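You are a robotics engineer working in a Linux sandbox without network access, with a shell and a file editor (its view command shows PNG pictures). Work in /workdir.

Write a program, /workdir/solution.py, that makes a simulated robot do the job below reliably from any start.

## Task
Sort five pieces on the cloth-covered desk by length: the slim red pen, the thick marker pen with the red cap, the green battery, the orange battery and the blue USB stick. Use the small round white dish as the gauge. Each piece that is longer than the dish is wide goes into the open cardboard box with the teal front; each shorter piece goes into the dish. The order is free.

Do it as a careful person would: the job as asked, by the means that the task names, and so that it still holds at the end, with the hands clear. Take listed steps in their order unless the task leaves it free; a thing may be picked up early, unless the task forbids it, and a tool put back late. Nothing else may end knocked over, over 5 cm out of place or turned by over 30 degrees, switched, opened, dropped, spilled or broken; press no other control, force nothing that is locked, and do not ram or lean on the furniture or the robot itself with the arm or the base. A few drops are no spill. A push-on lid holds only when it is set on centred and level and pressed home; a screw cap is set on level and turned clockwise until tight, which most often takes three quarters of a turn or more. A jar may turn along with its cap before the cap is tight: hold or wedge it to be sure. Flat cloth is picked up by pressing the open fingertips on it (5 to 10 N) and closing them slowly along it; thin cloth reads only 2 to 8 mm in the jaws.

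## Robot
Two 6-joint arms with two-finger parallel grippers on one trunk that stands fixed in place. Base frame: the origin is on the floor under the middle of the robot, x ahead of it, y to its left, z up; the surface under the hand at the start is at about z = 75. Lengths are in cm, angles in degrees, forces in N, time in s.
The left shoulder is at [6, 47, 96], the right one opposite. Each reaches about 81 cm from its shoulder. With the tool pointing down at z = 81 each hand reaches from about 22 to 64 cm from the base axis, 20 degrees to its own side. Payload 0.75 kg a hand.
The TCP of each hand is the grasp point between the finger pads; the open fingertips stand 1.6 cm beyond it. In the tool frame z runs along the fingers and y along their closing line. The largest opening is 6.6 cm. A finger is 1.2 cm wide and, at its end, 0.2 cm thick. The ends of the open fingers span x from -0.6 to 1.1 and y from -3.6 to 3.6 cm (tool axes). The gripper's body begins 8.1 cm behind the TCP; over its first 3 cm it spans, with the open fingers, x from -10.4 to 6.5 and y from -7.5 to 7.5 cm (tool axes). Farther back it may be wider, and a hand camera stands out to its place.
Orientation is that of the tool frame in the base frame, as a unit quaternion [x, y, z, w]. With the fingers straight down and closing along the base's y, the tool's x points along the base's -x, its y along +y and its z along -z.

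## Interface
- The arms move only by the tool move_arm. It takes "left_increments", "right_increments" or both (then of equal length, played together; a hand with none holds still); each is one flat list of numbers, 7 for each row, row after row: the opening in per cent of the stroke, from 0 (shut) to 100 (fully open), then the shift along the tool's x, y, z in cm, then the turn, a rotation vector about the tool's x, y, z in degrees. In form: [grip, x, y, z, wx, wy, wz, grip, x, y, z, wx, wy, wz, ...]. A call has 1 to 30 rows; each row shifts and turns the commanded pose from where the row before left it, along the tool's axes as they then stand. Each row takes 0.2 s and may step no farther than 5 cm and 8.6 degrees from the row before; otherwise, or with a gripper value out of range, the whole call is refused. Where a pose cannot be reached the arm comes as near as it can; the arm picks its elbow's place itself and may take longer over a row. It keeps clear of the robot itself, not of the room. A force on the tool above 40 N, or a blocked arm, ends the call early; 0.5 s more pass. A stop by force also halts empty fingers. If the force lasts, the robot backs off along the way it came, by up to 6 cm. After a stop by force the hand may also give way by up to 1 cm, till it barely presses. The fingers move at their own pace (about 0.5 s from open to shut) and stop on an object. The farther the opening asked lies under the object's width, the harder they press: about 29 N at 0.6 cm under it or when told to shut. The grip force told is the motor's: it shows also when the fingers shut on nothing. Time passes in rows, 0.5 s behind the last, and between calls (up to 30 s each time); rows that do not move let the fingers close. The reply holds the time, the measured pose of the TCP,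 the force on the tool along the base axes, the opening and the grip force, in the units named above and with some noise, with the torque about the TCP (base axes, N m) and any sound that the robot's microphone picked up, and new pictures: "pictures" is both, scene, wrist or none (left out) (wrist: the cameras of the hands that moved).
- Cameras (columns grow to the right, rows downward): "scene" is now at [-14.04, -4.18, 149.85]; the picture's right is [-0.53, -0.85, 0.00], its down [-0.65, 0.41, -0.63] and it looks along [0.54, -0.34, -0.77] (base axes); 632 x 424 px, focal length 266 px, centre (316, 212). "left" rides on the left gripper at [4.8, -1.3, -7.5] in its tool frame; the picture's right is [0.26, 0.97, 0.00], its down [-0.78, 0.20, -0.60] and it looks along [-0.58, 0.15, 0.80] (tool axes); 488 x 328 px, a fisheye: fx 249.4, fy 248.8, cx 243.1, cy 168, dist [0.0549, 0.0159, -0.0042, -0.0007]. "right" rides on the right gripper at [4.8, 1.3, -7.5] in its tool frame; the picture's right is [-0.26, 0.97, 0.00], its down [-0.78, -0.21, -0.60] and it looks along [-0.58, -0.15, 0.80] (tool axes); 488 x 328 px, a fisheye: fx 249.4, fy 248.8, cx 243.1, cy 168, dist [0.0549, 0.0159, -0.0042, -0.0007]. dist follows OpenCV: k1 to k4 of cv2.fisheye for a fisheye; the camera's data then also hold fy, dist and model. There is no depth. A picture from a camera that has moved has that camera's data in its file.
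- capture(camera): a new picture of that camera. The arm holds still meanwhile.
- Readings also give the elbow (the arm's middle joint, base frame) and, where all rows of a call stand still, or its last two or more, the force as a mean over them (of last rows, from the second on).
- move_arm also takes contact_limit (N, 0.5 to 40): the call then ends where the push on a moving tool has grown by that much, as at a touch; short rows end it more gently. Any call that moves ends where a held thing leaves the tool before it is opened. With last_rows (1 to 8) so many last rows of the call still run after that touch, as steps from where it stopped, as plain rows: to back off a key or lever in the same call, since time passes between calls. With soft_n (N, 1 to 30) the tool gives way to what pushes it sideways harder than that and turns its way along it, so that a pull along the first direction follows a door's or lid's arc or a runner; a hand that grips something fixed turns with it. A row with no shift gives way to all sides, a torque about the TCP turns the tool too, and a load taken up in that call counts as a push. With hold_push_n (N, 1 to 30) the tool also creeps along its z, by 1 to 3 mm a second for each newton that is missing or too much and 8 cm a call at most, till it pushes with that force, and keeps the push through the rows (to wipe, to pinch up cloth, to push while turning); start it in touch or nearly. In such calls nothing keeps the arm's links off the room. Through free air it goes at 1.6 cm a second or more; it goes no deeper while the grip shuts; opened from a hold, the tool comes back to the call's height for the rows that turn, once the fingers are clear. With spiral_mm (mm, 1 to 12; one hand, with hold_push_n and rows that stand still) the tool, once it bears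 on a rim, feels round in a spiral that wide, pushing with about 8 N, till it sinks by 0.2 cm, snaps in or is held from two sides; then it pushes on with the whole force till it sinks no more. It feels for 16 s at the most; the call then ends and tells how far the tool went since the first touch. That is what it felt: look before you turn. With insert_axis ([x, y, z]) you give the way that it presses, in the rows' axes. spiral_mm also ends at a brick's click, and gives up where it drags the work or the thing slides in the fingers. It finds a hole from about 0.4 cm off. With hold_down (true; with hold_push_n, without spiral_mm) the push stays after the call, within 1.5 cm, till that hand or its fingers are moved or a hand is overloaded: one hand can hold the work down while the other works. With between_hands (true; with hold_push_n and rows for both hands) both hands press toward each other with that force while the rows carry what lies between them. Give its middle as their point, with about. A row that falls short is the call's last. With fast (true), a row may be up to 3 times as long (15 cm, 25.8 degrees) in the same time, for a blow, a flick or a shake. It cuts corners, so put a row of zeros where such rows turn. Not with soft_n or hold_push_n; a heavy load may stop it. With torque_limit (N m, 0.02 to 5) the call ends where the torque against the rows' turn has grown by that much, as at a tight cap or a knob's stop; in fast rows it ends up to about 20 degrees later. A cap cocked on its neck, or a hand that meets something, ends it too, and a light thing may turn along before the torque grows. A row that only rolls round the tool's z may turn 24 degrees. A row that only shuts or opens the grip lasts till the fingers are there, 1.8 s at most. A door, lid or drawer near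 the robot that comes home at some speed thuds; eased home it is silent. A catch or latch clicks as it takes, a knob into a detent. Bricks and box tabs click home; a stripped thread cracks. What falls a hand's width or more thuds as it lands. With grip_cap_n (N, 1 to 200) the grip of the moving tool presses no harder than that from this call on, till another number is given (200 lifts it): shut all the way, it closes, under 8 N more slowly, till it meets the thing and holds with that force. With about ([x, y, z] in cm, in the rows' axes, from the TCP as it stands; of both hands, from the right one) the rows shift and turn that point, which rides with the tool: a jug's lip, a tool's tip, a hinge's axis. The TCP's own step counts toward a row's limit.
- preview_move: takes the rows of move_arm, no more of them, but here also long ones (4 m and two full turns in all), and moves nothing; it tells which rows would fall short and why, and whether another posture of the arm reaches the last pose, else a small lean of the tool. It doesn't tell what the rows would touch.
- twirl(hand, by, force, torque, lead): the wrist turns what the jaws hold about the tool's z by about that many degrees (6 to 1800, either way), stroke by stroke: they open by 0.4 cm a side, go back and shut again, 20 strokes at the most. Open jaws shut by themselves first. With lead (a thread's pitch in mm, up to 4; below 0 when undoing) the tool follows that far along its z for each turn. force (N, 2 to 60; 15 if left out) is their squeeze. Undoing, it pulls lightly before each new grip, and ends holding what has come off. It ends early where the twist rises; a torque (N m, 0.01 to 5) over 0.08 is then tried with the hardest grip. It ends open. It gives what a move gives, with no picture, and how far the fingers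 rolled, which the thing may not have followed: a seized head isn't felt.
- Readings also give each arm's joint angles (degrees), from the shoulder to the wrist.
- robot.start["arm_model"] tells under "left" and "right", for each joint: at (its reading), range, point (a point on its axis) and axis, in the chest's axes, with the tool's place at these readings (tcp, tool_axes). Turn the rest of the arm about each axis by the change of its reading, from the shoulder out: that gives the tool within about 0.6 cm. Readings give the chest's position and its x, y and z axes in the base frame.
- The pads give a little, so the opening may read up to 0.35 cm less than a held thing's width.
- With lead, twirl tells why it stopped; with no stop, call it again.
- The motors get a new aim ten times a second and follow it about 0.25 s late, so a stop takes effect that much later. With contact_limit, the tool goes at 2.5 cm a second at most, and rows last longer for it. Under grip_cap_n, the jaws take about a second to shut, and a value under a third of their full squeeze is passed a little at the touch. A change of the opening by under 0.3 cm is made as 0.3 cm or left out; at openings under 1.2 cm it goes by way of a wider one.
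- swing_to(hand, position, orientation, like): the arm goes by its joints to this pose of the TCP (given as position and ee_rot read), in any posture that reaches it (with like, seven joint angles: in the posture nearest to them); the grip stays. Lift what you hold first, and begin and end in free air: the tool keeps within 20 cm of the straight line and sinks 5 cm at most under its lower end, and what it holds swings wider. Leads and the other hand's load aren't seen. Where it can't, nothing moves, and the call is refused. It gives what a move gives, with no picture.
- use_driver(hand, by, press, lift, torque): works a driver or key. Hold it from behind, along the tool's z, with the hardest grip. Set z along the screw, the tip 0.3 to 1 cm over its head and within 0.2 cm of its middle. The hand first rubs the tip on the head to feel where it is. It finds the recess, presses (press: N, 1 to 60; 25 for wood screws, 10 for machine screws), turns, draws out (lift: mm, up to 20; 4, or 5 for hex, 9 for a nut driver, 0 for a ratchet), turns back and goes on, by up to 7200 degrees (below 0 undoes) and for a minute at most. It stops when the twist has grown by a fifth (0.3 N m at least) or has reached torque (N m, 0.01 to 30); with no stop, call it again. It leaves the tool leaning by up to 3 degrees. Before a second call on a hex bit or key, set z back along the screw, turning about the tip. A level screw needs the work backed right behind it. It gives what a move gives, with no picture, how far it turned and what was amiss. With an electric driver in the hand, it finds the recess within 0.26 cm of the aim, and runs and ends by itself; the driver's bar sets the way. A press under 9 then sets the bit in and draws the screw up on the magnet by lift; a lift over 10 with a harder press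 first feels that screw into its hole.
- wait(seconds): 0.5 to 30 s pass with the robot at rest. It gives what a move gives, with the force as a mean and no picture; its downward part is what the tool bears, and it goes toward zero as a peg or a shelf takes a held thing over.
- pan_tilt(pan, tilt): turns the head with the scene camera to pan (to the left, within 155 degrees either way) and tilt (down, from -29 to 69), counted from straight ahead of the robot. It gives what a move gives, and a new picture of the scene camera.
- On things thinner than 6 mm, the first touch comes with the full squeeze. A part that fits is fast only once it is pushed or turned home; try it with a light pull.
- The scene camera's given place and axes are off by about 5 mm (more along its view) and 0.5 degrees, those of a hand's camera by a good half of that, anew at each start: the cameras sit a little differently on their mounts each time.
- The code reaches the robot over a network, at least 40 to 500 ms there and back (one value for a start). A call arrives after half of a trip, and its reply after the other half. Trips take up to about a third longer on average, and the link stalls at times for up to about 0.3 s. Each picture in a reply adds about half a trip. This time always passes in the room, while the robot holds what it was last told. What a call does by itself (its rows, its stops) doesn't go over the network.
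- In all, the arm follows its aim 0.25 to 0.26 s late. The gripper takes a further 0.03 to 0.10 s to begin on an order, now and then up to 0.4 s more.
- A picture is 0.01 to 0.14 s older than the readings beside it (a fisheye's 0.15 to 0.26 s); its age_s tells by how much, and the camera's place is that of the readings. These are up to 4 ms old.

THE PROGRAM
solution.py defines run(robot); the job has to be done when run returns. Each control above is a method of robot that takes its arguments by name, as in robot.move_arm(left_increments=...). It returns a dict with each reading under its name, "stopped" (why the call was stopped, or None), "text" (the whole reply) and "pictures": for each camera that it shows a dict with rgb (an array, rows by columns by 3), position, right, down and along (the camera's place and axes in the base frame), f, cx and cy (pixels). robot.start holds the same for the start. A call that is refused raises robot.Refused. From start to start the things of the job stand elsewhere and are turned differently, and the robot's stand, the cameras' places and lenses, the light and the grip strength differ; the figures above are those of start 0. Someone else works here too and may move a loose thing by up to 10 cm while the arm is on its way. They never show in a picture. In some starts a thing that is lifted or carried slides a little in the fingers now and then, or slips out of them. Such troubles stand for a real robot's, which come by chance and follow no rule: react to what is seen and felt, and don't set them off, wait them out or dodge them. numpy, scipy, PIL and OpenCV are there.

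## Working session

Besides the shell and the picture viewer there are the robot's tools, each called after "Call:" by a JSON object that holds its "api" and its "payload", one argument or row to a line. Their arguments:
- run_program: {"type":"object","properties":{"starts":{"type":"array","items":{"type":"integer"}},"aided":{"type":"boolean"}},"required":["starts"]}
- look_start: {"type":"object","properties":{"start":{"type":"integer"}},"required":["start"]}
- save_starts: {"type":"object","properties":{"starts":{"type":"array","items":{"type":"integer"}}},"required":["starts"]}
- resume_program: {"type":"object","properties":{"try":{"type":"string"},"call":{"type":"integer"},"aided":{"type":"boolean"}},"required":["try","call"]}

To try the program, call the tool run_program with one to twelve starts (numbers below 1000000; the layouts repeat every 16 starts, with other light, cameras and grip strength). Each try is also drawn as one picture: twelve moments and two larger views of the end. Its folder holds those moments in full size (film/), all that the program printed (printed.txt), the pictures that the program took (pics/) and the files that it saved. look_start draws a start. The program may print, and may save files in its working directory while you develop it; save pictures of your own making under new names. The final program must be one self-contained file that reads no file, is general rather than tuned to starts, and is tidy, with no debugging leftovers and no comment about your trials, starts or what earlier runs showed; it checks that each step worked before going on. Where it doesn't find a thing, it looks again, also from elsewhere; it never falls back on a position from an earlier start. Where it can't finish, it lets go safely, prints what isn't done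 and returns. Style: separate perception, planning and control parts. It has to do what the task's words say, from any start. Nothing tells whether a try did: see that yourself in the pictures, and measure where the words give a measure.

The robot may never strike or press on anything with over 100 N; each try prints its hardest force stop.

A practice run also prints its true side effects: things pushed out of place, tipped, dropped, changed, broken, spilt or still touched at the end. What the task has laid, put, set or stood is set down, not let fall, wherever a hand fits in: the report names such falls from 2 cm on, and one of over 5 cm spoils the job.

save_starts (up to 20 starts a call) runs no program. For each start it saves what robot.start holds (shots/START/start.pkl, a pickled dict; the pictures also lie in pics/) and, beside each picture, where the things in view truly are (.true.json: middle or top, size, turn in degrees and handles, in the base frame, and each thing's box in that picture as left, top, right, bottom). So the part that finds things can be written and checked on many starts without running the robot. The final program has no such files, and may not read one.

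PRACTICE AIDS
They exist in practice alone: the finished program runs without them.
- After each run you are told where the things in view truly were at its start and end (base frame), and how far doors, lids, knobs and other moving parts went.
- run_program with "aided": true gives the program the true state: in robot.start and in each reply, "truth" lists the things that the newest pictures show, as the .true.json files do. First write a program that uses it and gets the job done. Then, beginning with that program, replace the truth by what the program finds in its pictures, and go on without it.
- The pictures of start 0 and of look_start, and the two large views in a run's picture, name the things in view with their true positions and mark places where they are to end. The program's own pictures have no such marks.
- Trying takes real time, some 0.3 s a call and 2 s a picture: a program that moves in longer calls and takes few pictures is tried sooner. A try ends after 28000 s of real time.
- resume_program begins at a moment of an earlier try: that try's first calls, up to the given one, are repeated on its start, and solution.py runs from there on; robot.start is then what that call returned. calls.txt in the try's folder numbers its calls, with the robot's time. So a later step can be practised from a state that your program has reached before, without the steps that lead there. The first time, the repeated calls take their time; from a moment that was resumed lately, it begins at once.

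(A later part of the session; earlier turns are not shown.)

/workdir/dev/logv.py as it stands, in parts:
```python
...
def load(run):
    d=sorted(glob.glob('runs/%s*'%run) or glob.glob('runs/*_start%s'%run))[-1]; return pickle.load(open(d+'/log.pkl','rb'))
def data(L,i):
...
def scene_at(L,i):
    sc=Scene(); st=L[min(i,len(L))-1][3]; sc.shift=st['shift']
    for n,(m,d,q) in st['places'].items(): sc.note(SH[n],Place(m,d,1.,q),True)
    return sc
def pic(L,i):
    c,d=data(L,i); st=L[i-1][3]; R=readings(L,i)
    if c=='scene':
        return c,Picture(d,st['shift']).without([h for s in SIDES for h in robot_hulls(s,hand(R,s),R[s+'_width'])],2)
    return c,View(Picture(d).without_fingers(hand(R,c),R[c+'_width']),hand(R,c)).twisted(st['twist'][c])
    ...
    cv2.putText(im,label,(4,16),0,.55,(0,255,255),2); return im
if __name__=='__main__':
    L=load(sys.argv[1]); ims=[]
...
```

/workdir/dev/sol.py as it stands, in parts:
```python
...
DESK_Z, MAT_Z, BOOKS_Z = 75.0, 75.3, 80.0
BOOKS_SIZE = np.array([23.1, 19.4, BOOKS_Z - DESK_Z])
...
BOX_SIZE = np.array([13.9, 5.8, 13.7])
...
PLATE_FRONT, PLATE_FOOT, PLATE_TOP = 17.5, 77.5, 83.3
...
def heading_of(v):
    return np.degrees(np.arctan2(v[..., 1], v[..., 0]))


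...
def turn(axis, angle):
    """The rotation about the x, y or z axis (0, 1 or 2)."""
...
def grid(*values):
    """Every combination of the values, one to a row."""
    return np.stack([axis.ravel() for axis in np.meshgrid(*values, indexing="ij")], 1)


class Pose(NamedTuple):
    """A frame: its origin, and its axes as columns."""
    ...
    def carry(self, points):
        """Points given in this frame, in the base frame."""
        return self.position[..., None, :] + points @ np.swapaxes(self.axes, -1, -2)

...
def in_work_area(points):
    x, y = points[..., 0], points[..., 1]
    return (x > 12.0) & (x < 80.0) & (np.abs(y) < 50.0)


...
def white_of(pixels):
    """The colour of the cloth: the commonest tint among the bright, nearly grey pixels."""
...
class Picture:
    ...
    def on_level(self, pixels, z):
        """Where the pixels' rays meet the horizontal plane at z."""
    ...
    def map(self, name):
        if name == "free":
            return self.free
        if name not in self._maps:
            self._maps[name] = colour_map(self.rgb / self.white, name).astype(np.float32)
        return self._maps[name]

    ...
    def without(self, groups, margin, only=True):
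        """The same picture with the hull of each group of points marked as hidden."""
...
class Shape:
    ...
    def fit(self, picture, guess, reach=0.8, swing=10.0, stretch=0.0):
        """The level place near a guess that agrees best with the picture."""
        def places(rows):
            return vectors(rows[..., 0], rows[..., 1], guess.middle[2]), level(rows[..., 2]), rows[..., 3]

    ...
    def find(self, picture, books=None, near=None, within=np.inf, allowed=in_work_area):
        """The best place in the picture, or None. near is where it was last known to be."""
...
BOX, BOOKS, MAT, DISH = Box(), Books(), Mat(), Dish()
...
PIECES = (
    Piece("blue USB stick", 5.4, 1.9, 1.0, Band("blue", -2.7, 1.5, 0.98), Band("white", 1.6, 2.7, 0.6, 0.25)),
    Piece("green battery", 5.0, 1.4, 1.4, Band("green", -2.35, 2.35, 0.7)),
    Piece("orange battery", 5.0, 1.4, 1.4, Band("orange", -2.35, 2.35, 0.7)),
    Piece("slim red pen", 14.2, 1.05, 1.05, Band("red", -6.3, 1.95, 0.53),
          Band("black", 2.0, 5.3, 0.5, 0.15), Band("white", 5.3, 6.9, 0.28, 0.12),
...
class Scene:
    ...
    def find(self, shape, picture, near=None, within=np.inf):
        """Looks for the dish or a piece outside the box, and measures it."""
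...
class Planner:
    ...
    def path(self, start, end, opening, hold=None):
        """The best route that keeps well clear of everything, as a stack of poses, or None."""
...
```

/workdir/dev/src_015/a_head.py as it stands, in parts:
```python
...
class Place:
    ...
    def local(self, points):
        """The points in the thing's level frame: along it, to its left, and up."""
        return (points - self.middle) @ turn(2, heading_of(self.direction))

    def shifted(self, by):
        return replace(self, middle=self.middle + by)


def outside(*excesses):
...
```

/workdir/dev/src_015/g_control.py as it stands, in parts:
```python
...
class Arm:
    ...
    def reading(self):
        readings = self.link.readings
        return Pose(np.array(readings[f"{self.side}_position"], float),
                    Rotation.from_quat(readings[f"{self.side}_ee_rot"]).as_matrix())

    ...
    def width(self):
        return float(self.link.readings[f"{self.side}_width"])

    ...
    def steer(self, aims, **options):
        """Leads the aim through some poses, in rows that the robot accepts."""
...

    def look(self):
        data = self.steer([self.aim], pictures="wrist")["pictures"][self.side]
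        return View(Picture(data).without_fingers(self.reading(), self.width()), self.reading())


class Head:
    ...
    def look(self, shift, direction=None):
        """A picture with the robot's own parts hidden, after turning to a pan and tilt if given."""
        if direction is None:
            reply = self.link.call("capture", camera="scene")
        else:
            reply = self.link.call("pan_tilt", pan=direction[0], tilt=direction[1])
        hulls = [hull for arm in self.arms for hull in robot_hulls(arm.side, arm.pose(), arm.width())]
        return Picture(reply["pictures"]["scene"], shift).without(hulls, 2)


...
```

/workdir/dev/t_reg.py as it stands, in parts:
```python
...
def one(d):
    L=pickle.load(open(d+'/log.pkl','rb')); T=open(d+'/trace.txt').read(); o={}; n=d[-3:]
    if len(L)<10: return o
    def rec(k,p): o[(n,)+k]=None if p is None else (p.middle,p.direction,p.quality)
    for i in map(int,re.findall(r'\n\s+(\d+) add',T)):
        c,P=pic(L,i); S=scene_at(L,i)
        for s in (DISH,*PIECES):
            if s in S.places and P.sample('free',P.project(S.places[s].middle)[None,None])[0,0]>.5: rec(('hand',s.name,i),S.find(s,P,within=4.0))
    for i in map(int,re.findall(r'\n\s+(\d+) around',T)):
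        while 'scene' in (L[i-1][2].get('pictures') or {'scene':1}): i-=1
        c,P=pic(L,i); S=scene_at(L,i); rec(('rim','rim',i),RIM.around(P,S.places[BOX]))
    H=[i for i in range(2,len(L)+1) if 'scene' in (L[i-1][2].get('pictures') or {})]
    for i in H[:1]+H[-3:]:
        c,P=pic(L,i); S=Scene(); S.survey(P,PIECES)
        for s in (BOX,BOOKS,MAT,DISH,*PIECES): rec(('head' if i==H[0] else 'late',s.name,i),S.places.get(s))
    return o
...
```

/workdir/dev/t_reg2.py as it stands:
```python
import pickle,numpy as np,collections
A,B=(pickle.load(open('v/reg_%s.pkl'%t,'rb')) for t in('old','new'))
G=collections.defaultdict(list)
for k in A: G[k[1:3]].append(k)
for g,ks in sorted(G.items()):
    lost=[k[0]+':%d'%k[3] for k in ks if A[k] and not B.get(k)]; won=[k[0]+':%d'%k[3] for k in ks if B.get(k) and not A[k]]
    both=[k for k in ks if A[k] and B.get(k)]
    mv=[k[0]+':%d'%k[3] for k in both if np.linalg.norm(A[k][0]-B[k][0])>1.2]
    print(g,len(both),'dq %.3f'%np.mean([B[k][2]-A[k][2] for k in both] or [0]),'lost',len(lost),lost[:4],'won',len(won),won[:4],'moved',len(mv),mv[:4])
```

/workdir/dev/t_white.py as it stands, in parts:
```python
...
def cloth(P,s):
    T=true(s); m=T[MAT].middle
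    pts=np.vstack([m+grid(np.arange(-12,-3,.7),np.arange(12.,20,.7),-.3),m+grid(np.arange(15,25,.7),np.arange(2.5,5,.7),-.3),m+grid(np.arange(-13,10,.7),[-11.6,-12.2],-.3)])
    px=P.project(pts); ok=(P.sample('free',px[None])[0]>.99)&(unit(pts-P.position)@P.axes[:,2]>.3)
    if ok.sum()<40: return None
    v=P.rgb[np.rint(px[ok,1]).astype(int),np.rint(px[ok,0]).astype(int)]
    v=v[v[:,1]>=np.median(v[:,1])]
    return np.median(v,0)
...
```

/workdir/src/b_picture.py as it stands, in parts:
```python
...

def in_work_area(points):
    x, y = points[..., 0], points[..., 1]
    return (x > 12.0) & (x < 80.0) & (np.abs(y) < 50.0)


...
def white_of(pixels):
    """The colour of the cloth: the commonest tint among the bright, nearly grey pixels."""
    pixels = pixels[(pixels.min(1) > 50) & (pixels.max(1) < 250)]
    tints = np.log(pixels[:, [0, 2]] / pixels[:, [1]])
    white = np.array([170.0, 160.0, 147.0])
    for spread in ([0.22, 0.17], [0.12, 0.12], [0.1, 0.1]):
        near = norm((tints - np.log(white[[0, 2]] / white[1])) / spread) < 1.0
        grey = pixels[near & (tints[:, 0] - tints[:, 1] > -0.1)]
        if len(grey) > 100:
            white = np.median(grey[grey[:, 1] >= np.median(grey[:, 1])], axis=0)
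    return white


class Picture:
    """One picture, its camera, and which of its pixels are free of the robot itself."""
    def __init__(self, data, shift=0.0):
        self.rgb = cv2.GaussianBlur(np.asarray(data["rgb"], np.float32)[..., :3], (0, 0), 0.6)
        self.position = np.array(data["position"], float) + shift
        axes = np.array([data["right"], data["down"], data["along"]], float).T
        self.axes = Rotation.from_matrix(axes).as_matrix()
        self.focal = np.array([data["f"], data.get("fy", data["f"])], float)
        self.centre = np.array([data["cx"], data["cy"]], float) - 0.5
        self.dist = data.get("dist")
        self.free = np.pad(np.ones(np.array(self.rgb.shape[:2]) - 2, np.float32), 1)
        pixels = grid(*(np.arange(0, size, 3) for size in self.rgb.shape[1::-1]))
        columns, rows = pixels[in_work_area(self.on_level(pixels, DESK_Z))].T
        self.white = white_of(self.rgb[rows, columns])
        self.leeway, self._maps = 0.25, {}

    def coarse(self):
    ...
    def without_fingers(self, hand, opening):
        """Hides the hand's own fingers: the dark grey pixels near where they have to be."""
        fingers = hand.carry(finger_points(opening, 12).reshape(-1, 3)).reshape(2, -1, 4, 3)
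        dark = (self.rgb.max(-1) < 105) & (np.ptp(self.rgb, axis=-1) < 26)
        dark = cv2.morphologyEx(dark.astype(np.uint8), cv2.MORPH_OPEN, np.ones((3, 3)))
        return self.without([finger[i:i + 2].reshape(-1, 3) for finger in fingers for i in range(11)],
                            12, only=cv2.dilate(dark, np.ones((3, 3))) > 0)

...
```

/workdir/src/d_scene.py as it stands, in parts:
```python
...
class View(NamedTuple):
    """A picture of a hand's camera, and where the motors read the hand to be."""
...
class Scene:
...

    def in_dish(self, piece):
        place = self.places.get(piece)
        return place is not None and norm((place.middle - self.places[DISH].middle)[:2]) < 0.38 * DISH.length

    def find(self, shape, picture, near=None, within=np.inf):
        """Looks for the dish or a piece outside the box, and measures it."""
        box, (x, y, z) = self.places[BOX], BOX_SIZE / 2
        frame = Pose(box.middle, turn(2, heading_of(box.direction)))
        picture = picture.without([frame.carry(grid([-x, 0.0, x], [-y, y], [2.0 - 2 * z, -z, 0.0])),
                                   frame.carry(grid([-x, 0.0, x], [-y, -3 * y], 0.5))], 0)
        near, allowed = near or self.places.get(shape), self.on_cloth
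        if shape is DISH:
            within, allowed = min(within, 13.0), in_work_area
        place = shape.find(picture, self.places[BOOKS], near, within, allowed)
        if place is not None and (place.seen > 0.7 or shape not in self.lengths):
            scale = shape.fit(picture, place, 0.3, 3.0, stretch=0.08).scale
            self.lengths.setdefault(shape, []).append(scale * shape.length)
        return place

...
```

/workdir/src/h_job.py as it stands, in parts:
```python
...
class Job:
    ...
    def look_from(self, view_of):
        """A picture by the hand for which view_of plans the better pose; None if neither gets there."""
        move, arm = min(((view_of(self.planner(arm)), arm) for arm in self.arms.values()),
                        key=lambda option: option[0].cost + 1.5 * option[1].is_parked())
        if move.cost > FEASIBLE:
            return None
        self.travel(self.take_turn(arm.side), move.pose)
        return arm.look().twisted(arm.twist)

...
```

```bash
cd /workdir && cat src/f_plan.py; ls runs | tr '\n' ' '
```

```text
# ======================================================================================
# Planning: grasps, releases, views and paths
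# ======================================================================================

LOOKS = (13.0, 8.0, 3.8)
LIFT, HOVER = 4.5, 8.0
PARKED = {side: Pose(SHOULDERS[side] + [24.0, 0.0, 20.0], tool_axes(0.0)) for side in SIDES}
FEASIBLE = 9.0


def crowding(room):
    """The cost of a clearance: 3 at none, 1 at half a centimetre, next to nothing at two."""
    return 3.0 * np.exp(-np.maximum(room, 0.0) / 0.45) - 12.0 * np.minimum(room, 0.0)


@dataclass(frozen=True)
class Move:
    """A pose at which the fingers shut or open, the way that leads to it, and what it costs.
    numbers are the planner's own parameters, from which it can take the plan up again."""
    pose: Pose
    way: np.ndarray
    opening: float
    cost: float
    numbers: np.ndarray

    def back(self, distance):
        return self.pose.shifted(-distance * self.way)


class Planner:
    """Plans for one arm and one piece. Poses are true ones; the twist gives the motors' pose."""

    def __init__(self, scene, side, twist, piece=None):
        self.side, self.piece, self.obstacles = side, piece, Obstacles(scene, piece)
        self.untwist = from_rotvec(-twist)

    def for_motors(self, pose):
        return Pose(pose.position, self.untwist @ pose.axes)

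    def slack(self, pose):
        return joint_slack(self.side, self.for_motors(pose))

    def line_of(self, pose, way, distances):
        """The poses so far back along the way, as [distance, candidate]."""
        positions = pose.position - np.reshape(distances, (-1, 1, 1)) * way
        return Pose(positions, np.broadcast_to(pose.axes, positions.shape + (3,)))

    def arm_cost(self, line):
        slack = self.slack(line).min(0)
        return (crowding(self.obstacles.arm_room(self.side, line).min(0))
                + 2.5 * np.exp(-np.maximum(slack, 0.0) / 2.5) - 4.0 * np.minimum(slack, 0.0))

    def azimuth(self, point):
        return heading_of(point - SHOULDERS[self.side])

    def grasp(self, place, is_long, facing, tilt, tilt_spread=0.0):
        """A grasp across the piece, looking along it toward the end that is nearer to the heading
        facing. A long piece is taken near its rear end, so that most of it will reach into the box."""
        piece, obstacles = self.piece, self.obstacles
        sense = np.copysign(1.0, dot(place.direction, level(facing)))
        heading, floor = heading_of(sense * place.direction), place.middle[2] - piece.height / 2
        if is_long:
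            ideal, less, more = piece.length / 2 - 3.0, 2.2, 0.6
        else:
            ideal, less, more = -sense * (piece.bands[0].start + piece.bands[0].end) / 2, 1.0, 1.0

        def poses(rows):
            lean, roll, opening, rear = rows.T
            axes = tool_axes(heading, lean, roll)
            pose = Pose(place.middle - rear[:, None] * level(heading) - axes @ TIP, axes)
            spare = fingers_at(pose, opening)[..., 2].min(-1) - floor
            return pose.shifted(-axes[..., 2] * (spare / axes[:, 2, 2])[:, None]), tool_axes(heading, lean)[..., 2]

        def merit(rows):
            lean, roll, opening, rear = rows.T
            line = self.line_of(*poses(rows), [0.0, *LOOKS])
            fingers = fingers_at(line, opening)
            bite = piece.height / 2 - (opening / 2 + 0.2) * np.abs(np.sin(np.radians(roll)))
            return -(self.arm_cost(line) + crowding(obstacles.from_fixtures(fingers).min((0, 2)))
                     + crowding(obstacles.from_dish(fingers[0]).min(-1) + 0.2)
                     + crowding(np.maximum(obstacles.from_pieces(fingers[0]).min(-1), -0.4) + 0.45)
                     + crowding((opening - piece.width) / 2) + crowding(4.0 * bite - 0.6)
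                     + 0.4 * (lean / 40.0) ** 2 + 0.3 * (roll / 15.0) ** 2 + 0.4 * (rear - ideal) ** 2
                     + 0.02 * (lean - tilt) ** 2 + 0.05 * opening)

        row, value = best_of(merit, [tilt, 0.0, piece.width + 2.0, ideal], [tilt_spread, 10.0, 0.7, 0.6],
                             [-25.0, -26.0, piece.width + 0.9, ideal - less],
                             [46.0, 26.0, piece.width + 3.0, ideal + more], count=48, rounds=6)
        pose, way = poses(row[None])
        return Move(Pose(pose.position[0], pose.axes[0]), way[0], row[2], -value, np.array([heading, row[0]]))

    def lay(self, hold, centre, spot_cost, before=None):
        """A pose in which the held piece is just above the ground, somewhere around the centre."""
        piece, obstacles, opening = self.piece, self.obstacles, self.piece.width + 1.0

        def poses(rows):
            heading, tilt, roll, x, y, lift = rows.T
            axes = tool_axes(heading, tilt, roll)
            return Pose(centre + vectors(x, y, lift + piece.height / 2) - axes @ hold.middle, axes)

        def merit(rows):
            pose = poses(rows)
            line = self.line_of(pose, pose.axes[..., 2], [0.0, 3.0, HOVER])
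            fingers, rod = fingers_at(line, opening)[:2], held_points(piece, hold, line)[:2]

            def room(points):
                return np.minimum.reduce([obstacles.from_fixtures(points) - 1.0, obstacles.from_dish(points, 0.9),
                                          obstacles.from_pieces(points) + 0.25, points[..., 2] - MAT_Z]).min((0, 2))

            slope = (pose.axes @ hold.direction)[:, 2]
            return -(self.arm_cost(line) + crowding(room(fingers) + 0.35)
                     + crowding(room(rod) - piece.height / 2 + 0.45) + spot_cost(rod[0])
                     + 0.4 * rows[:, 5] ** 2 + 2.0 * slope ** 2
                     + 0.2 * (rows[:, 1] / 40.0) ** 2 + 0.3 * (rows[:, 2] / 20.0) ** 2
                     + 0.1 * (((rows - start) / spread)[:, :3] ** 2).sum(1))

        if before is None:
            start, spread = [self.azimuth(centre), 20.0, 0.0, 0.0, 0.0, 1.0], [35.0, 15.0, 10.0, 2.0, 2.0, 0.5]
        else:
            start, spread = before.numbers, [4.0, 3.0, 3.0, 0.7, 0.7, 0.4]
        row, value = best_of(merit, start, spread, [-400, -50, -35, -12, -12, 0.2], [400, 55, 35, 12, 12, 7.0],
                             count=100, rounds=10)
        pose = poses(row[None])
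        return Move(Pose(pose.position[0], pose.axes[0]), pose.axes[0, :, 2], opening, -value, row)

    def into_dish(self, hold, before=None):
        """Lays the piece near the dish's middle, beside those that are there already."""
        centre = vectors(*self.obstacles.dish.middle[:2], DESK_Z + DISH_FLOOR)

        def untidy(rod):
            radii = norm((rod - centre)[..., :2])
            return (np.maximum(radii.max(-1) - 3.0, 0.0) ** 2 + np.maximum(radii.mean(-1) - 2.6, 0.0) ** 2
                    + 1.5 * self.obstacles.overlap(rod, self.piece.width / 2 + 0.3).mean(-1))

        return self.lay(hold, centre, untidy, before)

    def onto_mat(self, hold):
        """Lays the piece on open ground, in line with the other arm and near to it."""
        mat, other = self.obstacles.mat, SHOULDERS[SIDES[self.side == "left"]]

        def awkward(rod):
            middle, direction = rod.mean(-2), unit(rod[:, -1] - rod[:, 0])
            room = np.minimum(self.obstacles.from_fixtures(rod) - 6.0, self.obstacles.from_pieces(rod) - 3.0)
            room = np.minimum(room, -beside(mat, MAT_SIZE, rod) - 1.0).min(-1)
            return (crowding(room / 2 + 0.7) + 0.08 * (norm(middle - other) - norm(mat.middle - other) + 10.0)
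                    + 0.5 * np.cross(direction, unit(middle - other))[:, 2] ** 2)

        return self.lay(hold, mat.middle, awkward)

    def into_box(self, hold, before=None):
        """A pose just above the rim, with the piece hanging into the box and the jaws across it.
        The piece slants, with its foot toward one end wall, so that it has room to lie down."""
        piece, box = self.piece, self.obstacles.box
        down = np.sign(-hold.direction[0] + hold.direction[2]) * hold.direction
        opening, heading = piece.width + 2.0, heading_of(box.direction)

        def poses(rows):
            skew, tilt, along, lift = rows.T
            axes = tool_axes(heading + skew, tilt)
            middle = box.middle + along[:, None] * box.direction - axes @ hold.middle
            return Pose(vectors(middle[:, 0], middle[:, 1], RIM_Z + lift), axes)

        def merit(rows):
            pose = poses(rows)
            line = self.line_of(pose, -UP, [0.0, piece.length])
            rod = held_points(piece, hold, pose)
            local = np.abs(box.local(rod)) + piece.width / 2
            foot = rod[..., 2].min(-1) - piece.height / 2 - BOOKS_Z
            slant = pose.axes @ down
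            slope, sense = np.degrees(np.arcsin(-slant[:, 2])), np.sign(slant @ box.direction)
            spare = BOX_SIZE[0] / 2 - (sense[:, None] * box.local(rod)[..., 0]).max(-1)
            return -(self.arm_cost(line) + crowding(self.obstacles.from_fixtures(fingers_at(pose, opening)).min(-1))
                     + crowding(0.6 * (BOX_SIZE[0] / 2 - local[..., 0].max(-1)))
                     + crowding(BOX_SIZE[1] / 2 - local[..., 1].max(-1)) + crowding(foot - 1.0)
                     + 0.02 * foot ** 2 + 0.002 * (slope - 72.0) ** 2 + 0.04 * (spare - 2.8) ** 2
                     + 0.4 * (wrapped(rows[:, 0], 180) / 25.0) ** 2)

        if before is None:
            starts, spread = [[0.0, -60.0, 0.0, 3.0], [180.0, -60.0, 0.0, 3.0]], [12.0, 15.0, 2.0, 1.0]
        else:
            starts, spread = [before.numbers], [3.0, 12.0, 1.5, 1.0]
        row, value = max((best_of(merit, start, spread, [-40, -100, -5, 0], [220, 15, 5, 8], count=64)
                          for start in starts), key=lambda result: result[1])
        pose = poses(row[None])
        return Move(Pose(pose.position[0], pose.axes[0]), -UP, opening, -value, row)

    def view_of(self, spot):
        """A pose from which the hand's camera looks down at a spot, past the open fingers."""
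        def poses(rows):
            axes = tool_axes(rows[:, 0], rows[:, 1])
            return Pose(spot - axes @ [-2.0, 0.0, 0.0] - rows[:, 2:] * axes[..., 2], axes)

        def merit(rows):
            pose = poses(rows)
            eye = pose.carry(EYE[None])
            sight = spot + np.linspace(0.06, 0.9, 14)[:, None] * (eye - spot)
            room = np.minimum(self.obstacles.from_all(fingers_at(pose, FULL_OPENING)).min(-1),
                              self.obstacles.arm_room(self.side, pose))
            return -(self.arm_cost(self.line_of(pose, UP, [0.0])) + crowding(room - 2.5)
                     + crowding(self.obstacles.from_fixtures(sight).min(-1) + 0.3)
                     + (rows[:, 1] / 40.0) ** 2 + ((rows[:, 2] - 20.0) / 10.0) ** 2)

        row, value = best_of(merit, [self.azimuth(spot), 10.0, 22.0], [30.0, 15.0, 4.0], count=64)
        pose = poses(row[None])
        return Move(Pose(pose.position[0], pose.axes[0]), pose.axes[0, :, 2], FULL_OPENING, -value, row)

    def view_into_box(self, along):
        """A pose from which the hand's camera sees the box's floor, from over a spot of its length."""
        box = self.obstacles.box

        def poses(rows):
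            skew, tilt, ahead, height = rows.T
            axes = tool_axes(heading_of(box.direction) + skew, tilt)
            return Pose(box.middle + np.outer(ahead, box.direction) + np.outer(height, UP) - axes @ EYE, axes)

        def merit(rows):
            pose = poses(rows)
            room = self.obstacles.from_all(fingers_at(pose, FULL_OPENING)).min(-1)
            off = np.c_[wrapped(rows[:, 0], 180.0), rows[:, 1:] - [-40.0, along, 17.0]] / [20.0, 20.0, 2.5, 3.0]
            return -(self.arm_cost(self.line_of(pose, UP, [0.0])) + crowding(room - 3.0) + (off ** 2).sum(1))

        row, value = max((best_of(merit, [skew, -45.0, along, 17.0], [8.0, 12.0, 2.0, 1.0], count=48)
                          for skew in (0.0, 180.0)), key=lambda result: result[1])
        pose = poses(row[None])
        return Move(Pose(pose.position[0], pose.axes[0]), -UP, FULL_OPENING, -value, row)

    def raised(self, pose, z):
        """The pose lifted to a height, and drawn toward the shoulder if it is out of reach there."""
        pose = pose.shifted(max(z - pose.position[2], 0.0) * UP)
        wrist = wrist_offset(self.side, pose)
        excess = norm(wrist[:2]) - np.sqrt(max(57.0 ** 2 - wrist[2] ** 2, 100.0))
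        return pose.shifted(-max(excess, 0.0) * level(heading_of(wrist)))

    def leg(self, start, end, straight):
        """Poses from one to another in which the joints turn evenly, or the tool goes straight."""
        first, last = (joints_of(self.side, self.for_motors(pose)) for pose in (start, end))
        count = int(max(np.abs(last - first).max() / 4.5, norm(end.position - start.position) / 2.2)) + 1
        shares = np.linspace(0.0, 1.0, count + 1)[1:, None]
        swept = links_of(self.side, first + shares * (last - first))[2]
        positions = start.position + shares * (end.position - start.position) if straight else swept.position
        return Pose(positions, self.untwist.T @ swept.axes)

    def routes(self, start, end, carrying):
        """Lists of poses to go through. A carried piece may first be taken in from the desk's
        edge and over the mat, low down."""
        openings = [[start]]
        if carrying and start.position[2] < BOOKS_Z + 5.0:
            drawn_in = self.raised(start.shifted([2.3, 0.0, 0.0]), BOOKS_Z + 2.5)
            toward_mat = (self.obstacles.mat.middle - drawn_in.position) * [1, 1, 0]
            openings += [[start, drawn_in]] + [
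                [start, drawn_in, self.raised(drawn_in.shifted(share * toward_mat), 0.0)] for share in (0.5, 0.9)]

        def above(pose):
            return [[]] + [[self.raised(pose, z)] for z in np.arange(88.0, 125.0, 6.0) if z > pose.position[2]]

        return [[*stops, *up, *over, end] for stops in openings for up in above(stops[-1]) for over in above(end)]

    def path(self, start, end, opening, hold=None):
        """The best route that keeps well clear of everything, as a stack of poses, or None."""
        def rated(stops, straight):
            legs = [self.leg(a, b, straight) for a, b in zip(stops, stops[1:])]
            poses = Pose(*(np.concatenate(part) for part in zip(*legs)))
            points, risk = fingers_at(poses, opening), 0.0
            if hold is not None:
                rod = held_points(self.piece, hold, poses)
                points = np.concatenate([points, rod - UP], -2)
                risk = (0.8 * self.obstacles.hazard(rod.mean(-2)).sum() + 0.04 * rod[..., 2].max()
                        + 8.0 * np.exp(-self.obstacles.from_fixtures(rod).min(-1) / 0.9).sum())
            room = np.minimum(self.obstacles.arm_room(self.side, poses), self.obstacles.from_all(points).min(-1))
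            slack, turns = self.slack(poses), np.diff(joints_of(self.side, self.for_motors(poses)), axis=0)
            fault = max(min(room[0], room[-1], 1.0) - room.min(), min(slack[0], slack[-1], 0.0) - slack.min(),
                        0.2 * np.abs(turns).max(initial=0.0) - 2.4, 0.0)
            cost = (4.0 * fault + 4.0 * np.exp(-np.maximum(room, -1.0) / 0.8).sum() + 0.02 * len(room)
                    + risk + 0.3 * (not straight))
            return fault > 1.0, cost, poses

        blocked, _, poses = min((rated(stops, straight) for stops in self.routes(start, end, hold is not None)
                                 for straight in (True, False)), key=lambda rating: rating[:2])
        return None if blocked else poses


class Transfer(NamedTuple):
    """A plan for one piece: which arm takes it how, and where it lets go of it."""
    side: str
    grasp: Move
    release: Move
    goal: Shape


def hold_of(place, pose):
    """A piece's place in the frame of the tool."""
    return Place((place.middle - pose.position) @ pose.axes, place.direction @ pose.axes)


def plan_transfer(scene, twists, piece, goal):
    """The cheapest way to take a piece to its goal. If there is none, a way to take it to a
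    handier spot on the mat; failing that, None."""
    place = scene.places[piece]
    planners = {side: Planner(scene, side, twists[side], piece) for side in SIDES}
    grasps = [(side, planners[side].grasp(place, goal is BOX, heading_of(sense * place.direction), tilt))
              for side in SIDES for sense in (1, -1) for tilt in (-15.0, 0.0, 15.0, 28.0, 40.0)]
    grasps = sorted((pair for pair in grasps if pair[1].cost < FEASIBLE), key=lambda pair: pair[1].cost)

    def cheapest(target, release_of):
        best, least = None, np.inf
        for side, grasp in grasps[:8]:
            if grasp.cost + 1.5 < least:
                release = release_of(planners[side], hold_of(place, grasp.pose))
                if release.cost < FEASIBLE and grasp.cost + release.cost < least:
                    best, least = Transfer(side, grasp, release, target), grasp.cost + release.cost
        return best

    return (cheapest(goal, Planner.into_box if goal is BOX else Planner.into_dish)
            or cheapest(MAT, Planner.onto_mat))


002_start12 003_start15 004_start12 007_start12 008_start102 008_start104 008_start111 008_start96 009_start105 009_start109 009_start118 009_start120 009_start97 009_start99 010_start100 010_start101 010_start103 010_start106 010_start107 010_start110 010_start113 010_start98 011_start129 011_start130 011_start133 011_start134 011_start137 011_start140 012_start128 012_start131 012_start132 012_start135 012_start136 012_start138 012_start139 012_start141 013_start142 013_start143 013_start144 013_start145 013_start146 013_start147 013_start150 013_start153 013_start160 013_start161 014_start162 014_start163 014_start164 014_start165 014_start166 014_start167 014_start168 014_start169 014_start170 014_start171 014_start172 014_start173 015_start174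 015_start175 015_start176 015_start177 015_start178 015_start180 015_start181 015_start182 015_start184 015_start185 015_start188 015_start189 016_start175 017_start191 017_start207 017_start223 017_start239 017_start255 017_start271 
```

```bash
cd /workdir && cat > dev/t_mark.py <<'EOF'
"""marker quality in hand views under several whites / colours"""
from logv import *
import re, sol
from multiprocessing import Pool
M=PIECES[4]
def cloth_white(P,S):
    b=S.places[BOOKS]; box=S.places[BOX]
    fr=Pose(b.middle,turn(2,heading_of(b.direction))); x,y,z=BOOKS_SIZE/2
    fb=Pose(box.middle,turn(2,heading_of(box.direction))); X,Y,Z=BOX_SIZE/2
    Q=P.without([fr.carry(grid([-x-1,0,x+1],[-y-1,0,y+1],[-2*z,0.])),fb.carry(grid([-X,0,X],[-Y,Y],[-2*Z,-Z,0.]))],0)
    pixels=grid(*(np.arange(0,s,3) for s in P.rgb.shape[1::-1]))
    g=P.on_level(pixels,DESK_Z)
    c,r=pixels[in_work_area(g)&(g[:,0]>PLATE_FRONT)].T
    k=Q.free[r,c]>0
    return white_of(P.rgb[r,c][k]),k.sum()
def one(d):
    L=pickle.load(open(d+'/log.pkl','rb')); T=open(d+'/trace.txt').read(); o=[]
    if len(L)<10: return o
    seg=re.split(r'>> \d+ approach',T)[1:]
    for s in seg:
        if 'marker' not in s.split('\n')[0]: continue
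        s=s.split('\n>>')[0]
        for i in map(int,re.findall(r'\n\s+(\d+) add',s)):
            c,P=pic(L,i); S=scene_at(L,i)
            if M not in S.places: continue
            w,n=cloth_white(P,S); P2=copy.copy(P); P2.white=w; P2._maps={}
            g=M.find(P2,S.places[BOOKS],S.places[M],5.) or M.fit(P2,S.places[M],1.5)
            q=[M.fit(p,g,.2,2).quality for p in (P,P2)]
            o.append([int(d[-3:]),i,*q,n,*np.log(P.white[[0,2]]/P.white[1]),*np.log(w[[0,2]]/w[1]),w[1]])
    return o
if __name__=='__main__':
    with Pool(2) as p: R=p.map(one,sorted(glob.glob('runs/01[12367]_*')))
    A=np.array([r for o in R for r in o]); np.set_printoptions(precision=2,suppress=True,linewidth=200)
    print(len(A)); print(np.percentile(A[:,2:4],[0,2,10,50],axis=0))
    print(A[np.argsort(A[:,2:4].min(1))[:22]])
EOF
sed -n 1,12p dev/common.py; sed -n 1,8p dev/t_find.py; time python3 dev/t_mark.py; grep -h cpu runs/017_*/trace.txt
```

```text
import sys,json,time,pickle,os
sys.path.insert(0,'/workdir/dev'); os.chdir('/workdir')
import numpy as np, cv2
from cam import montage, save
np.set_printoptions(precision=2,suppress=True,linewidth=200)
def truth(s):
    T={}
    for c in('scene','left','right'):
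        for t in json.load(open(f'shots/{s}/pics/000_{c}.true.json'))['things']: T[t['name'],tuple(t['centre'])]=t
    return list(T.values())
def start(s): return pickle.load(open(f'shots/{s}/start.pkl','rb'))
def named(T):
from common import *
import sol
from sol import *
NM={'blue USB stick':'USB stick','slim red pen':'slim pen','thick marker pen':'marker pen'}
def tplace(N,sh):
    t=N[NM.get(sh.name,sh.name)]; y=t['yaw']+(90 if 'usb' in t['name'] else 0); c=np.array(t['centre'],float)
    if sh.name in('box','books','dish'): c[2]=t['foot_top_z'][1]
    if sh.name in('box','books'): y+=180
cpu 31.11330703 calls 222 shift [-0.06  0.24  0.  ]
cpu 29.947358259999998 calls 227 shift [ 0.1  -0.13  0.  ]
cpu 34.393310828000004 calls 234 shift [-0.79 -0.57  0.  ]
cpu 0.425605998 calls 6 shift [0. 0. 0.]
cpu 31.650399944 calls 227 shift [ 0.89 -0.12  0.  ]
cpu 40.696552571999995 calls 270 shift [0.38 0.74 0.  ]multiprocessing.pool.RemoteTraceback: 
"""
Traceback (most recent call last):
  File "/workdir/dev/t_mark.py", line 17, in one
    L=pickle.load(open(d+'/log.pkl','rb')); T=open(d+'/trace.txt').read(); o=[]
                  ~~~~^^^^^^^^^^^^^^^^^^^
FileNotFoundError: [Errno 2] No such file or directory: 'runs/016_start175/log.pkl'
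"""

The above exception was the direct cause of the following exception:

Traceback (most recent call last):
  File "/workdir/dev/t_mark.py", line 32, in <module>
    with Pool(2) as p: R=p.map(one,sorted(glob.glob('runs/01[12367]_*')))
                         ~~~~~^^^^^^^^^^^^^^^^^^^^^^^^^^^^^^^^^^^^^^^^^^^
FileNotFoundError: [Errno 2] No such file or directory: 'runs/016_start175/log.pkl'

real	0m12.365s
user	0m22.610s
sys	0m0.436s
```

```bash
cd /workdir && sed -i 's/01\[12367\]/01[1237]/' dev/t_mark.py && time python3 dev/t_mark.py
```

```text
102
[[0.51 0.64]
 [0.52 0.65]
 [0.64 0.68]
 [0.76 0.82]]
[[ 138.    185.      0.51    0.82 4053.     -0.03   -0.05    0.1    -0.13  148.  ]
 [ 160.    176.      0.52    0.68 2655.     -0.06   -0.07    0.08   -0.16  105.78]
 [ 223.    200.      0.52    0.67 3929.      0.01   -0.08    0.19   -0.21  110.72]
 [ 160.    173.      0.54    0.68 2290.     -0.07   -0.07    0.08   -0.17  118.94]
 [ 128.    178.      0.58    0.76 1893.      0.03   -0.11    0.18   -0.21  100.92]
 [ 160.    206.      0.59    0.7  2004.     -0.07   -0.06    0.08   -0.17  120.78]
 [ 131.    179.      0.61    0.76 4012.     -0.     -0.07    0.14   -0.18  110.65]
 [ 223.    196.      0.61    0.76 3997.      0.02   -0.09    0.18   -0.2   126.59]
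 [ 223.    193.      0.62    0.78 3870.      0.03   -0.1     0.14   -0.17  151.31]
 [ 160.    209.      0.64    0.73 2568.     -0.06   -0.07    0.07   -0.16  110.78]
 [ 141.    193.      0.64    0.65 7516.      0.12   -0.21    0.13   -0.21  134.28]
 [ 139.    188.      0.64    0.64 6256.      0.1    -0.15    0.09   -0.16  131.08]
 [ 144.    176.      0.65    0.81 2257.      0.05   -0.03    0.21   -0.16  118.98]
 [ 136.    203.      0.65    0.65 5815.      0.12   -0.15    0.12   -0.15  151.  ]
 [ 128.    185.      0.65    0.65 3158.      0.16   -0.2     0.17   -0.21  104.87]
 [ 191.    182.      0.65    0.83 4301.     -0.     -0.09    0.15   -0.22  121.09]
 [ 144.    179.      0.66    0.8  2990.      0.07   -0.04    0.21   -0.15  112.85]
 [ 141.    189.      0.67    0.7  7998.      0.08   -0.15    0.12   -0.19  165.48]
 [ 160.    180.      0.67    0.68 2889.      0.04   -0.14    0.07   -0.15  115.21]
 [ 128.    181.      0.68    0.72 2542.      0.1    -0.14    0.17   -0.2    98.09]
 [ 136.    199.      0.68    0.68 4705.      0.11   -0.15    0.12   -0.15  141.69]
 [ 153.    196.      0.68    0.68 7619.      0.08   -0.1     0.08   -0.1   181.94]]
real	0m13.256s
user	0m24.073s
sys	0m0.593s
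```

```bash
cd /workdir && cp -r src dev/src_pre018 && cat > /tmp/e.py <<'EOF'
import sys; sys.path.insert(0,'dev'); from ed import sub
sub('a_head.py','''        return (points - self.middle) @ turn(2, heading_of(self.direction))
''','''        return (points - self.middle) @ turn(2, heading_of(self.direction))

    def carry(self, points):
        """Points given in the thing's level frame, in the base frame."""
        return self.middle + points @ turn(2, heading_of(self.direction)).T
''')
sub('b_picture.py','''def in_work_area(points):''','''USUAL_WHITE = np.array([170.0, 160.0, 147.0])


def in_work_area(points):''')
sub('b_picture.py','''    white = np.array([170.0, 160.0, 147.0])
    for spread''','''    white = USUAL_WHITE
    for spread''')
sub('b_picture.py','''        pixels = grid(*(np.arange(0, size, 3) for size in self.rgb.shape[1::-1]))
        columns, rows = pixels[in_work_area(self.on_level(pixels, DESK_Z))].T
        self.white = white_of(self.rgb[rows, columns])
        self.leeway, self._maps = 0.25, {}
''','''        self.white, self.leeway, self._maps = USUAL_WHITE, 0.25, {}

    def balanced(self, ignored=()):
        """The same picture with the desk's cloth as its white. ignored are groups of points whose
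        hulls cover other things that might pass for cloth."""
        pixels = grid(*(np.arange(0, size, 3) for size in self.rgb.shape[1::-1]))
        pixels = pixels[in_work_area(self.on_level(pixels, DESK_Z))]
        columns, rows = pixels[self.without(ignored, 0).free[pixels[:, 1], pixels[:, 0]] > 0.0].T
        other = copy.copy(self)
        other.white, other._maps = white_of(self.rgb[rows, columns]), {}
        return other
''')
sub('d_scene.py','''    def in_dish(self, piece):''','''    def stack(self):
        """Groups of points whose hulls cover the books and the box."""
        block = grid([-0.55, 0.0, 0.55], [-0.55, 0.0, 0.55], [-1.0, -0.5, 0.0])
        return [self.places[BOOKS].carry(block * BOOKS_SIZE), self.places[BOX].carry(block * BOX_SIZE)]

    def in_dish(self, piece):''')
sub('d_scene.py','''        frame = Pose(box.middle, turn(2, heading_of(box.direction)))
        picture = picture.without([frame.carry(grid([-x, 0.0, x], [-y, y], [2.0 - 2 * z, -z, 0.0])),
                                   frame.carry(grid([-x, 0.0, x], [-y, -3 * y], 0.5))], 0)''','''        picture = picture.without([box.carry(grid([-x, 0.0, x], [-y, y], [2.0 - 2 * z, -z, 0.0])),
                                   box.carry(grid([-x, 0.0, x], [-y, -3 * y], 0.5))], 0)''')
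sub('d_scene.py','''    frame = Pose(box.middle, turn(2, heading_of(box.direction)))
    points = frame.carry(grid(''','''    points = box.carry(grid(''')
sub('g_control.py','''    def look(self):
        data = self.steer([self.aim], pictures="wrist")["pictures"][self.side]
        return View(Picture(data).without_fingers(self.reading(), self.width()), self.reading())''','''    def look(self, scene):
        picture = Picture(self.steer([self.aim], pictures="wrist")["pictures"][self.side])
        return View(picture.without_fingers(self.reading(), self.width()).balanced(scene.stack()), self.reading())''')
sub('g_control.py','''.without(hulls, 2)''','''.without(hulls, 2).balanced()''')
s=open('src/h_job.py').read()
print(s.count('arm.look()'))
EOF
python3 /tmp/e.py; grep -n "arm.look()" src/h_job.py; grep -n "Picture(" dev/t_find.py dev/logv.py dev/t_all.py dev/t_show.py; cat dev/t_all.py
```

```text
6
150:        return arm.look().twisted(arm.twist)
220:            view = arm.look()
257:        view = arm.look()
280:        self.scene.note(piece, self.scene.find(piece, arm.look().twisted(arm.twist)))
301:        picture = arm.look().twisted(arm.twist)
315:        picture = arm.look().twisted(arm.twist)
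dev/t_find.py:15:    st=start(s); N=named(truth(s)); P=Picture(st['pictures']['scene']); hide_plate(P)
dev/logv.py:22:        return c,Picture(d,st['shift']).without([h for s in SIDES for h in robot_hulls(s,hand(R,s),R[s+'_width'])],2)
dev/logv.py:23:    return c,View(Picture(d).without_fingers(hand(R,c),R[c+'_width']),hand(R,c)).twisted(st['twist'][c])
dev/t_all.py:8:    return Picture(st['pictures']['scene']).without([h for k in SIDES for h in robot_hulls(k,hand(st,k),st[k+'_width'])],2)
"""Scene.survey on every saved start picture, against the truth"""
from logv import *
from multiprocessing import Pool
from t_box import stats
ALL=sorted(int(x) for x in os.listdir('shots'))
def head(s):
    st=start(s)
    return Picture(st['pictures']['scene']).without([h for k in SIDES for h in robot_hulls(k,hand(st,k),st[k+'_width'])],2)
TR={}
def true(s):
    k=s%16
    if k not in TR:
        N={}
        for j in (k+48 if k<8 else k,k+32,k+16,k): 
            M=named(truth(j)); N.update(M)
        N['mat']=N['mouse mat']; TR[k]={sh:tplace(N,sh) for sh in (BOX,BOOKS,MAT,DISH,*PIECES) if NM.get(sh.name,sh.name) in N}
    return TR[k]
def one(s):
    P=head(s); T=true(s); S=Scene(); S.survey(P,PIECES)
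    E={sh:(f.middle-T[sh].middle)[:2] for sh,f in S.places.items() if sh in T}
    m=np.median(list(E.values()),0) if E else np.zeros(2); out={}
    for sh,t in T.items():
        f=S.places.get(sh); j=sh.fit(P,t.shifted(np.r_[m,0]),.5,4.)
        dy=0 if f is None or sh is DISH else wrapped(heading_of(f.direction)-heading_of(t.direction),180 if 'batt' in sh.name or sh is MAT else 360)
        out[sh.name]=(f is not None,*(E[sh]-m if f else (0,0)),dy,f.quality if f else 0,j.quality,j.seen,S.length_of(sh) if sh in S.lengths else 0)
    return s,out,stats(P,T[BOX].middle+np.r_[m,0])
if __name__=='__main__':
    with Pool(2) as p: R=p.map(one,[int(a) for a in sys.argv[1:]] or ALL)
    pickle.dump(R,open('v/all.pkl','wb'))
    for s,o,b in R:
        t=''
        for k,(ok,ex,ey,dy,q,qj,seen,l) in o.items():
            if not ok and seen>.65: t+=' | %s MISS q%.2f s%.2f'%(k[:6],qj,seen)
            if ok and (np.hypot(ex,ey)>1.6 or abs(dy)>20): t+=' | %s off %.1f %.1f %.0f q%.2f/%.2f s%.2f'%(k[:6],ex,ey,dy,q,qj,seen)
        if t and (s%16 not in (9,13) or o["box"][0]): print(s,s%16,'sat%.2f'%b[1],t)
    for k in R[0][1]:
        A=np.array([o[k] for s,o,b in R if k in o and o[k][0]]); B=A[A[:,6]>.85]
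        print('%-16s n%d e %s sd %s dy sd %.1f q%s len%s'%(k,len(A),A[:,1:3].mean(0),A[:,1:3].std(0),wrapped(A[:,3],180).std(),np.percentile(B[:,4],[0,2,10,50]) if len(B) else '',np.percentile(A[:,7],[0,2,50,98,100])))
    print('teal sat',np.percentile([b[1] for s,o,b in R],[0,1,3,10,50,100]),'hue',np.percentile([b[0] for s,o,b in R],[0,1,50,99,100]))
```

```bash
cd /workdir && sed -i '150s/arm.look()/arm.look(self.scene)/;220s/arm.look()/arm.look(scene)/;257s/arm.look()/arm.look(self.scene)/;280s/arm.look()/arm.look(self.scene)/;301s/arm.look()/arm.look(scene)/;315s/arm.look()/arm.look(scene)/' src/h_job.py && sh dev/build.sh && awk 'length>120' dev/sol.py
sed -i "22s/,2)\$/,2).balanced()/;23s/R\[c+'_width'\]),hand/R[c+'_width']).balanced(scene_at(L,i).stack()),hand/" dev/logv.py; sed -i "8s/,2)\$/,2).balanced()/" dev/t_all.py; sed -n 22,23p dev/logv.py
time python3 dev/t_all.py; time python3 dev/t_reg.py new; python3 dev/t_reg2.py
```

```text
        return c,Picture(d,st['shift']).without([h for s in SIDES for h in robot_hulls(s,hand(R,s),R[s+'_width'])],2).balanced()
    return c,View(Picture(d).without_fingers(hand(R,c),R[c+'_width']).balanced(scene_at(L,i).stack()),hand(R,c)).twisted(st['twist'][c])
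51 3 sat0.51  | slim r off 0.8 4.3 -180 q0.84/0.80 s1.00
335 15 sat0.54  | books off -1.7 0.2 -2 q0.44/0.43 s1.00
box              n173 e [-0.28  0.07] sd [0.22 0.23] dy sd 1.3 q[0.43 0.73 0.85 0.94] len[0. 0. 0. 0. 0.]
books            n173 e [ 0.09 -0.01] sd [0.49 0.16] dy sd 0.8 q[0.37 0.39 0.49 0.71] len[0. 0. 0. 0. 0.]
mat              n173 e [-0.13 -0.08] sd [0.2  0.08] dy sd 0.5 q[0.65 0.68 0.77 0.91] len[0. 0. 0. 0. 0.]
dish             n173 e [0.06 0.06] sd [0.29 0.2 ] dy sd 0.0 q[0.58 0.61 0.65 0.71] len[ 9.82 10.32 10.84 11.43 11.59]
blue USB stick   n173 e [0.04 0.01] sd [0.1  0.11] dy sd 1.9 q[0.74 0.83 0.89 0.95] len[5.21 5.29 5.55 5.84 6.01]
green battery    n173 e [0.05 0.06] sd [0.12 0.12] dy sd 2.5 q[0.91 0.92 0.94 0.96] len[4.44 4.65 5.04 5.33 5.47]
orange battery   n173 e [ 0.09 -0.01] sd [0.14 0.09] dy sd 3.2 q[0.82 0.84 0.87 0.92] len[4.15 4.34 4.8  5.22 5.59]
slim red pen     n173 e [0.05 0.02] sd [0.24 0.36] dy sd 1.2 q[0.64 0.71 0.8  0.87] len[12.03 12.54 13.95 15.05 15.78]
thick marker pen n160 e [-0.13  0.01] sd [0.19 0.22] dy sd 0.8 q[0.76 0.78 0.81 0.86] len[12.99 13.04 13.28 13.57 13.85]
teal sat [0.33 0.4  0.44 0.48 0.55 0.65] hue [190.78 191.61 195.93 198.68 198.95]
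('hand', 'blue USB stick') 183 dq -0.002 lost 3 ['130:105', '140:93', '139:93'] won 1 ['144:85'] moved 3 ['138:87', '141:141', '153:142']
('hand', 'dish') 127 dq -0.003 lost 0 [] won 0 [] moved 0 []
('hand', 'green battery') 279 dq -0.003 lost 1 ['142:221'] won 2 ['143:134', '191:133'] moved 0 []
('hand', 'orange battery') 259 dq -0.001 lost 0 [] won 0 [] moved 0 []
('hand', 'slim red pen') 191 dq 0.004 lost 1 ['131:91'] won 1 ['133:47'] moved 0 []
('hand', 'thick marker pen') 169 dq 0.027 lost 0 [] won 1 ['145:10'] moved 0 []
('head', 'blue USB stick') 29 dq 0.017 lost 0 [] won 0 [] moved 0 []
('head', 'books') 29 dq -0.010 lost 0 [] won 0 [] moved 1 ['160:3']
('head', 'box') 29 dq 0.072 lost 0 [] won 0 [] moved 0 []
('head', 'dish') 29 dq 0.000 lost 0 [] won 0 [] moved 0 []
('head', 'green battery') 29 dq 0.003 lost 0 [] won 0 [] moved 0 []
('head', 'mat') 29 dq -0.016 lost 0 [] won 0 [] moved 0 []
('head', 'orange battery') 29 dq 0.001 lost 0 [] won 0 [] moved 0 []
('head', 'slim red pen') 29 dq 0.006 lost 0 [] won 0 [] moved 0 []
('head', 'thick marker pen') 23 dq -0.001 lost 0 [] won 0 [] moved 0 []
('late', 'blue USB stick') 49 dq 0.001 lost 1 ['144:201'] won 11 ['131:176', '131:211', '131:226', '142:214'] moved 0 []
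('late', 'books') 87 dq -0.006 lost 0 [] won 0 [] moved 6 ['160:203', '160:229', '160:244', '255:227']
('late', 'box') 87 dq 0.072 lost 0 [] won 0 [] moved 0 []
('late', 'dish') 10 dq 0.008 lost 0 [] won 2 ['223:234', '255:211'] moved 0 []
('late', 'green battery') 65 dq 0.025 lost 0 [] won 0 [] moved 0 []
('late', 'mat') 87 dq -0.015 lost 0 [] won 0 [] moved 0 []
('late', 'orange battery') 72 dq 0.022 lost 0 [] won 3 ['131:211', '131:226', '145:177'] moved 0 []
('late', 'slim red pen') 0 dq 0.000 lost 0 [] won 0 [] moved 0 []
('late', 'thick marker pen') 22 dq -0.003 lost 0 [] won 0 [] moved 0 []
('rim', 'rim') 127 dq -0.016 lost 0 [] won 0 [] moved 2 ['143:180', '271:187']
real	1m30.353s
user	2m51.655s
sys	0m4.727s

real	1m59.725s
user	3m46.200s
sys	0m2.933s
```

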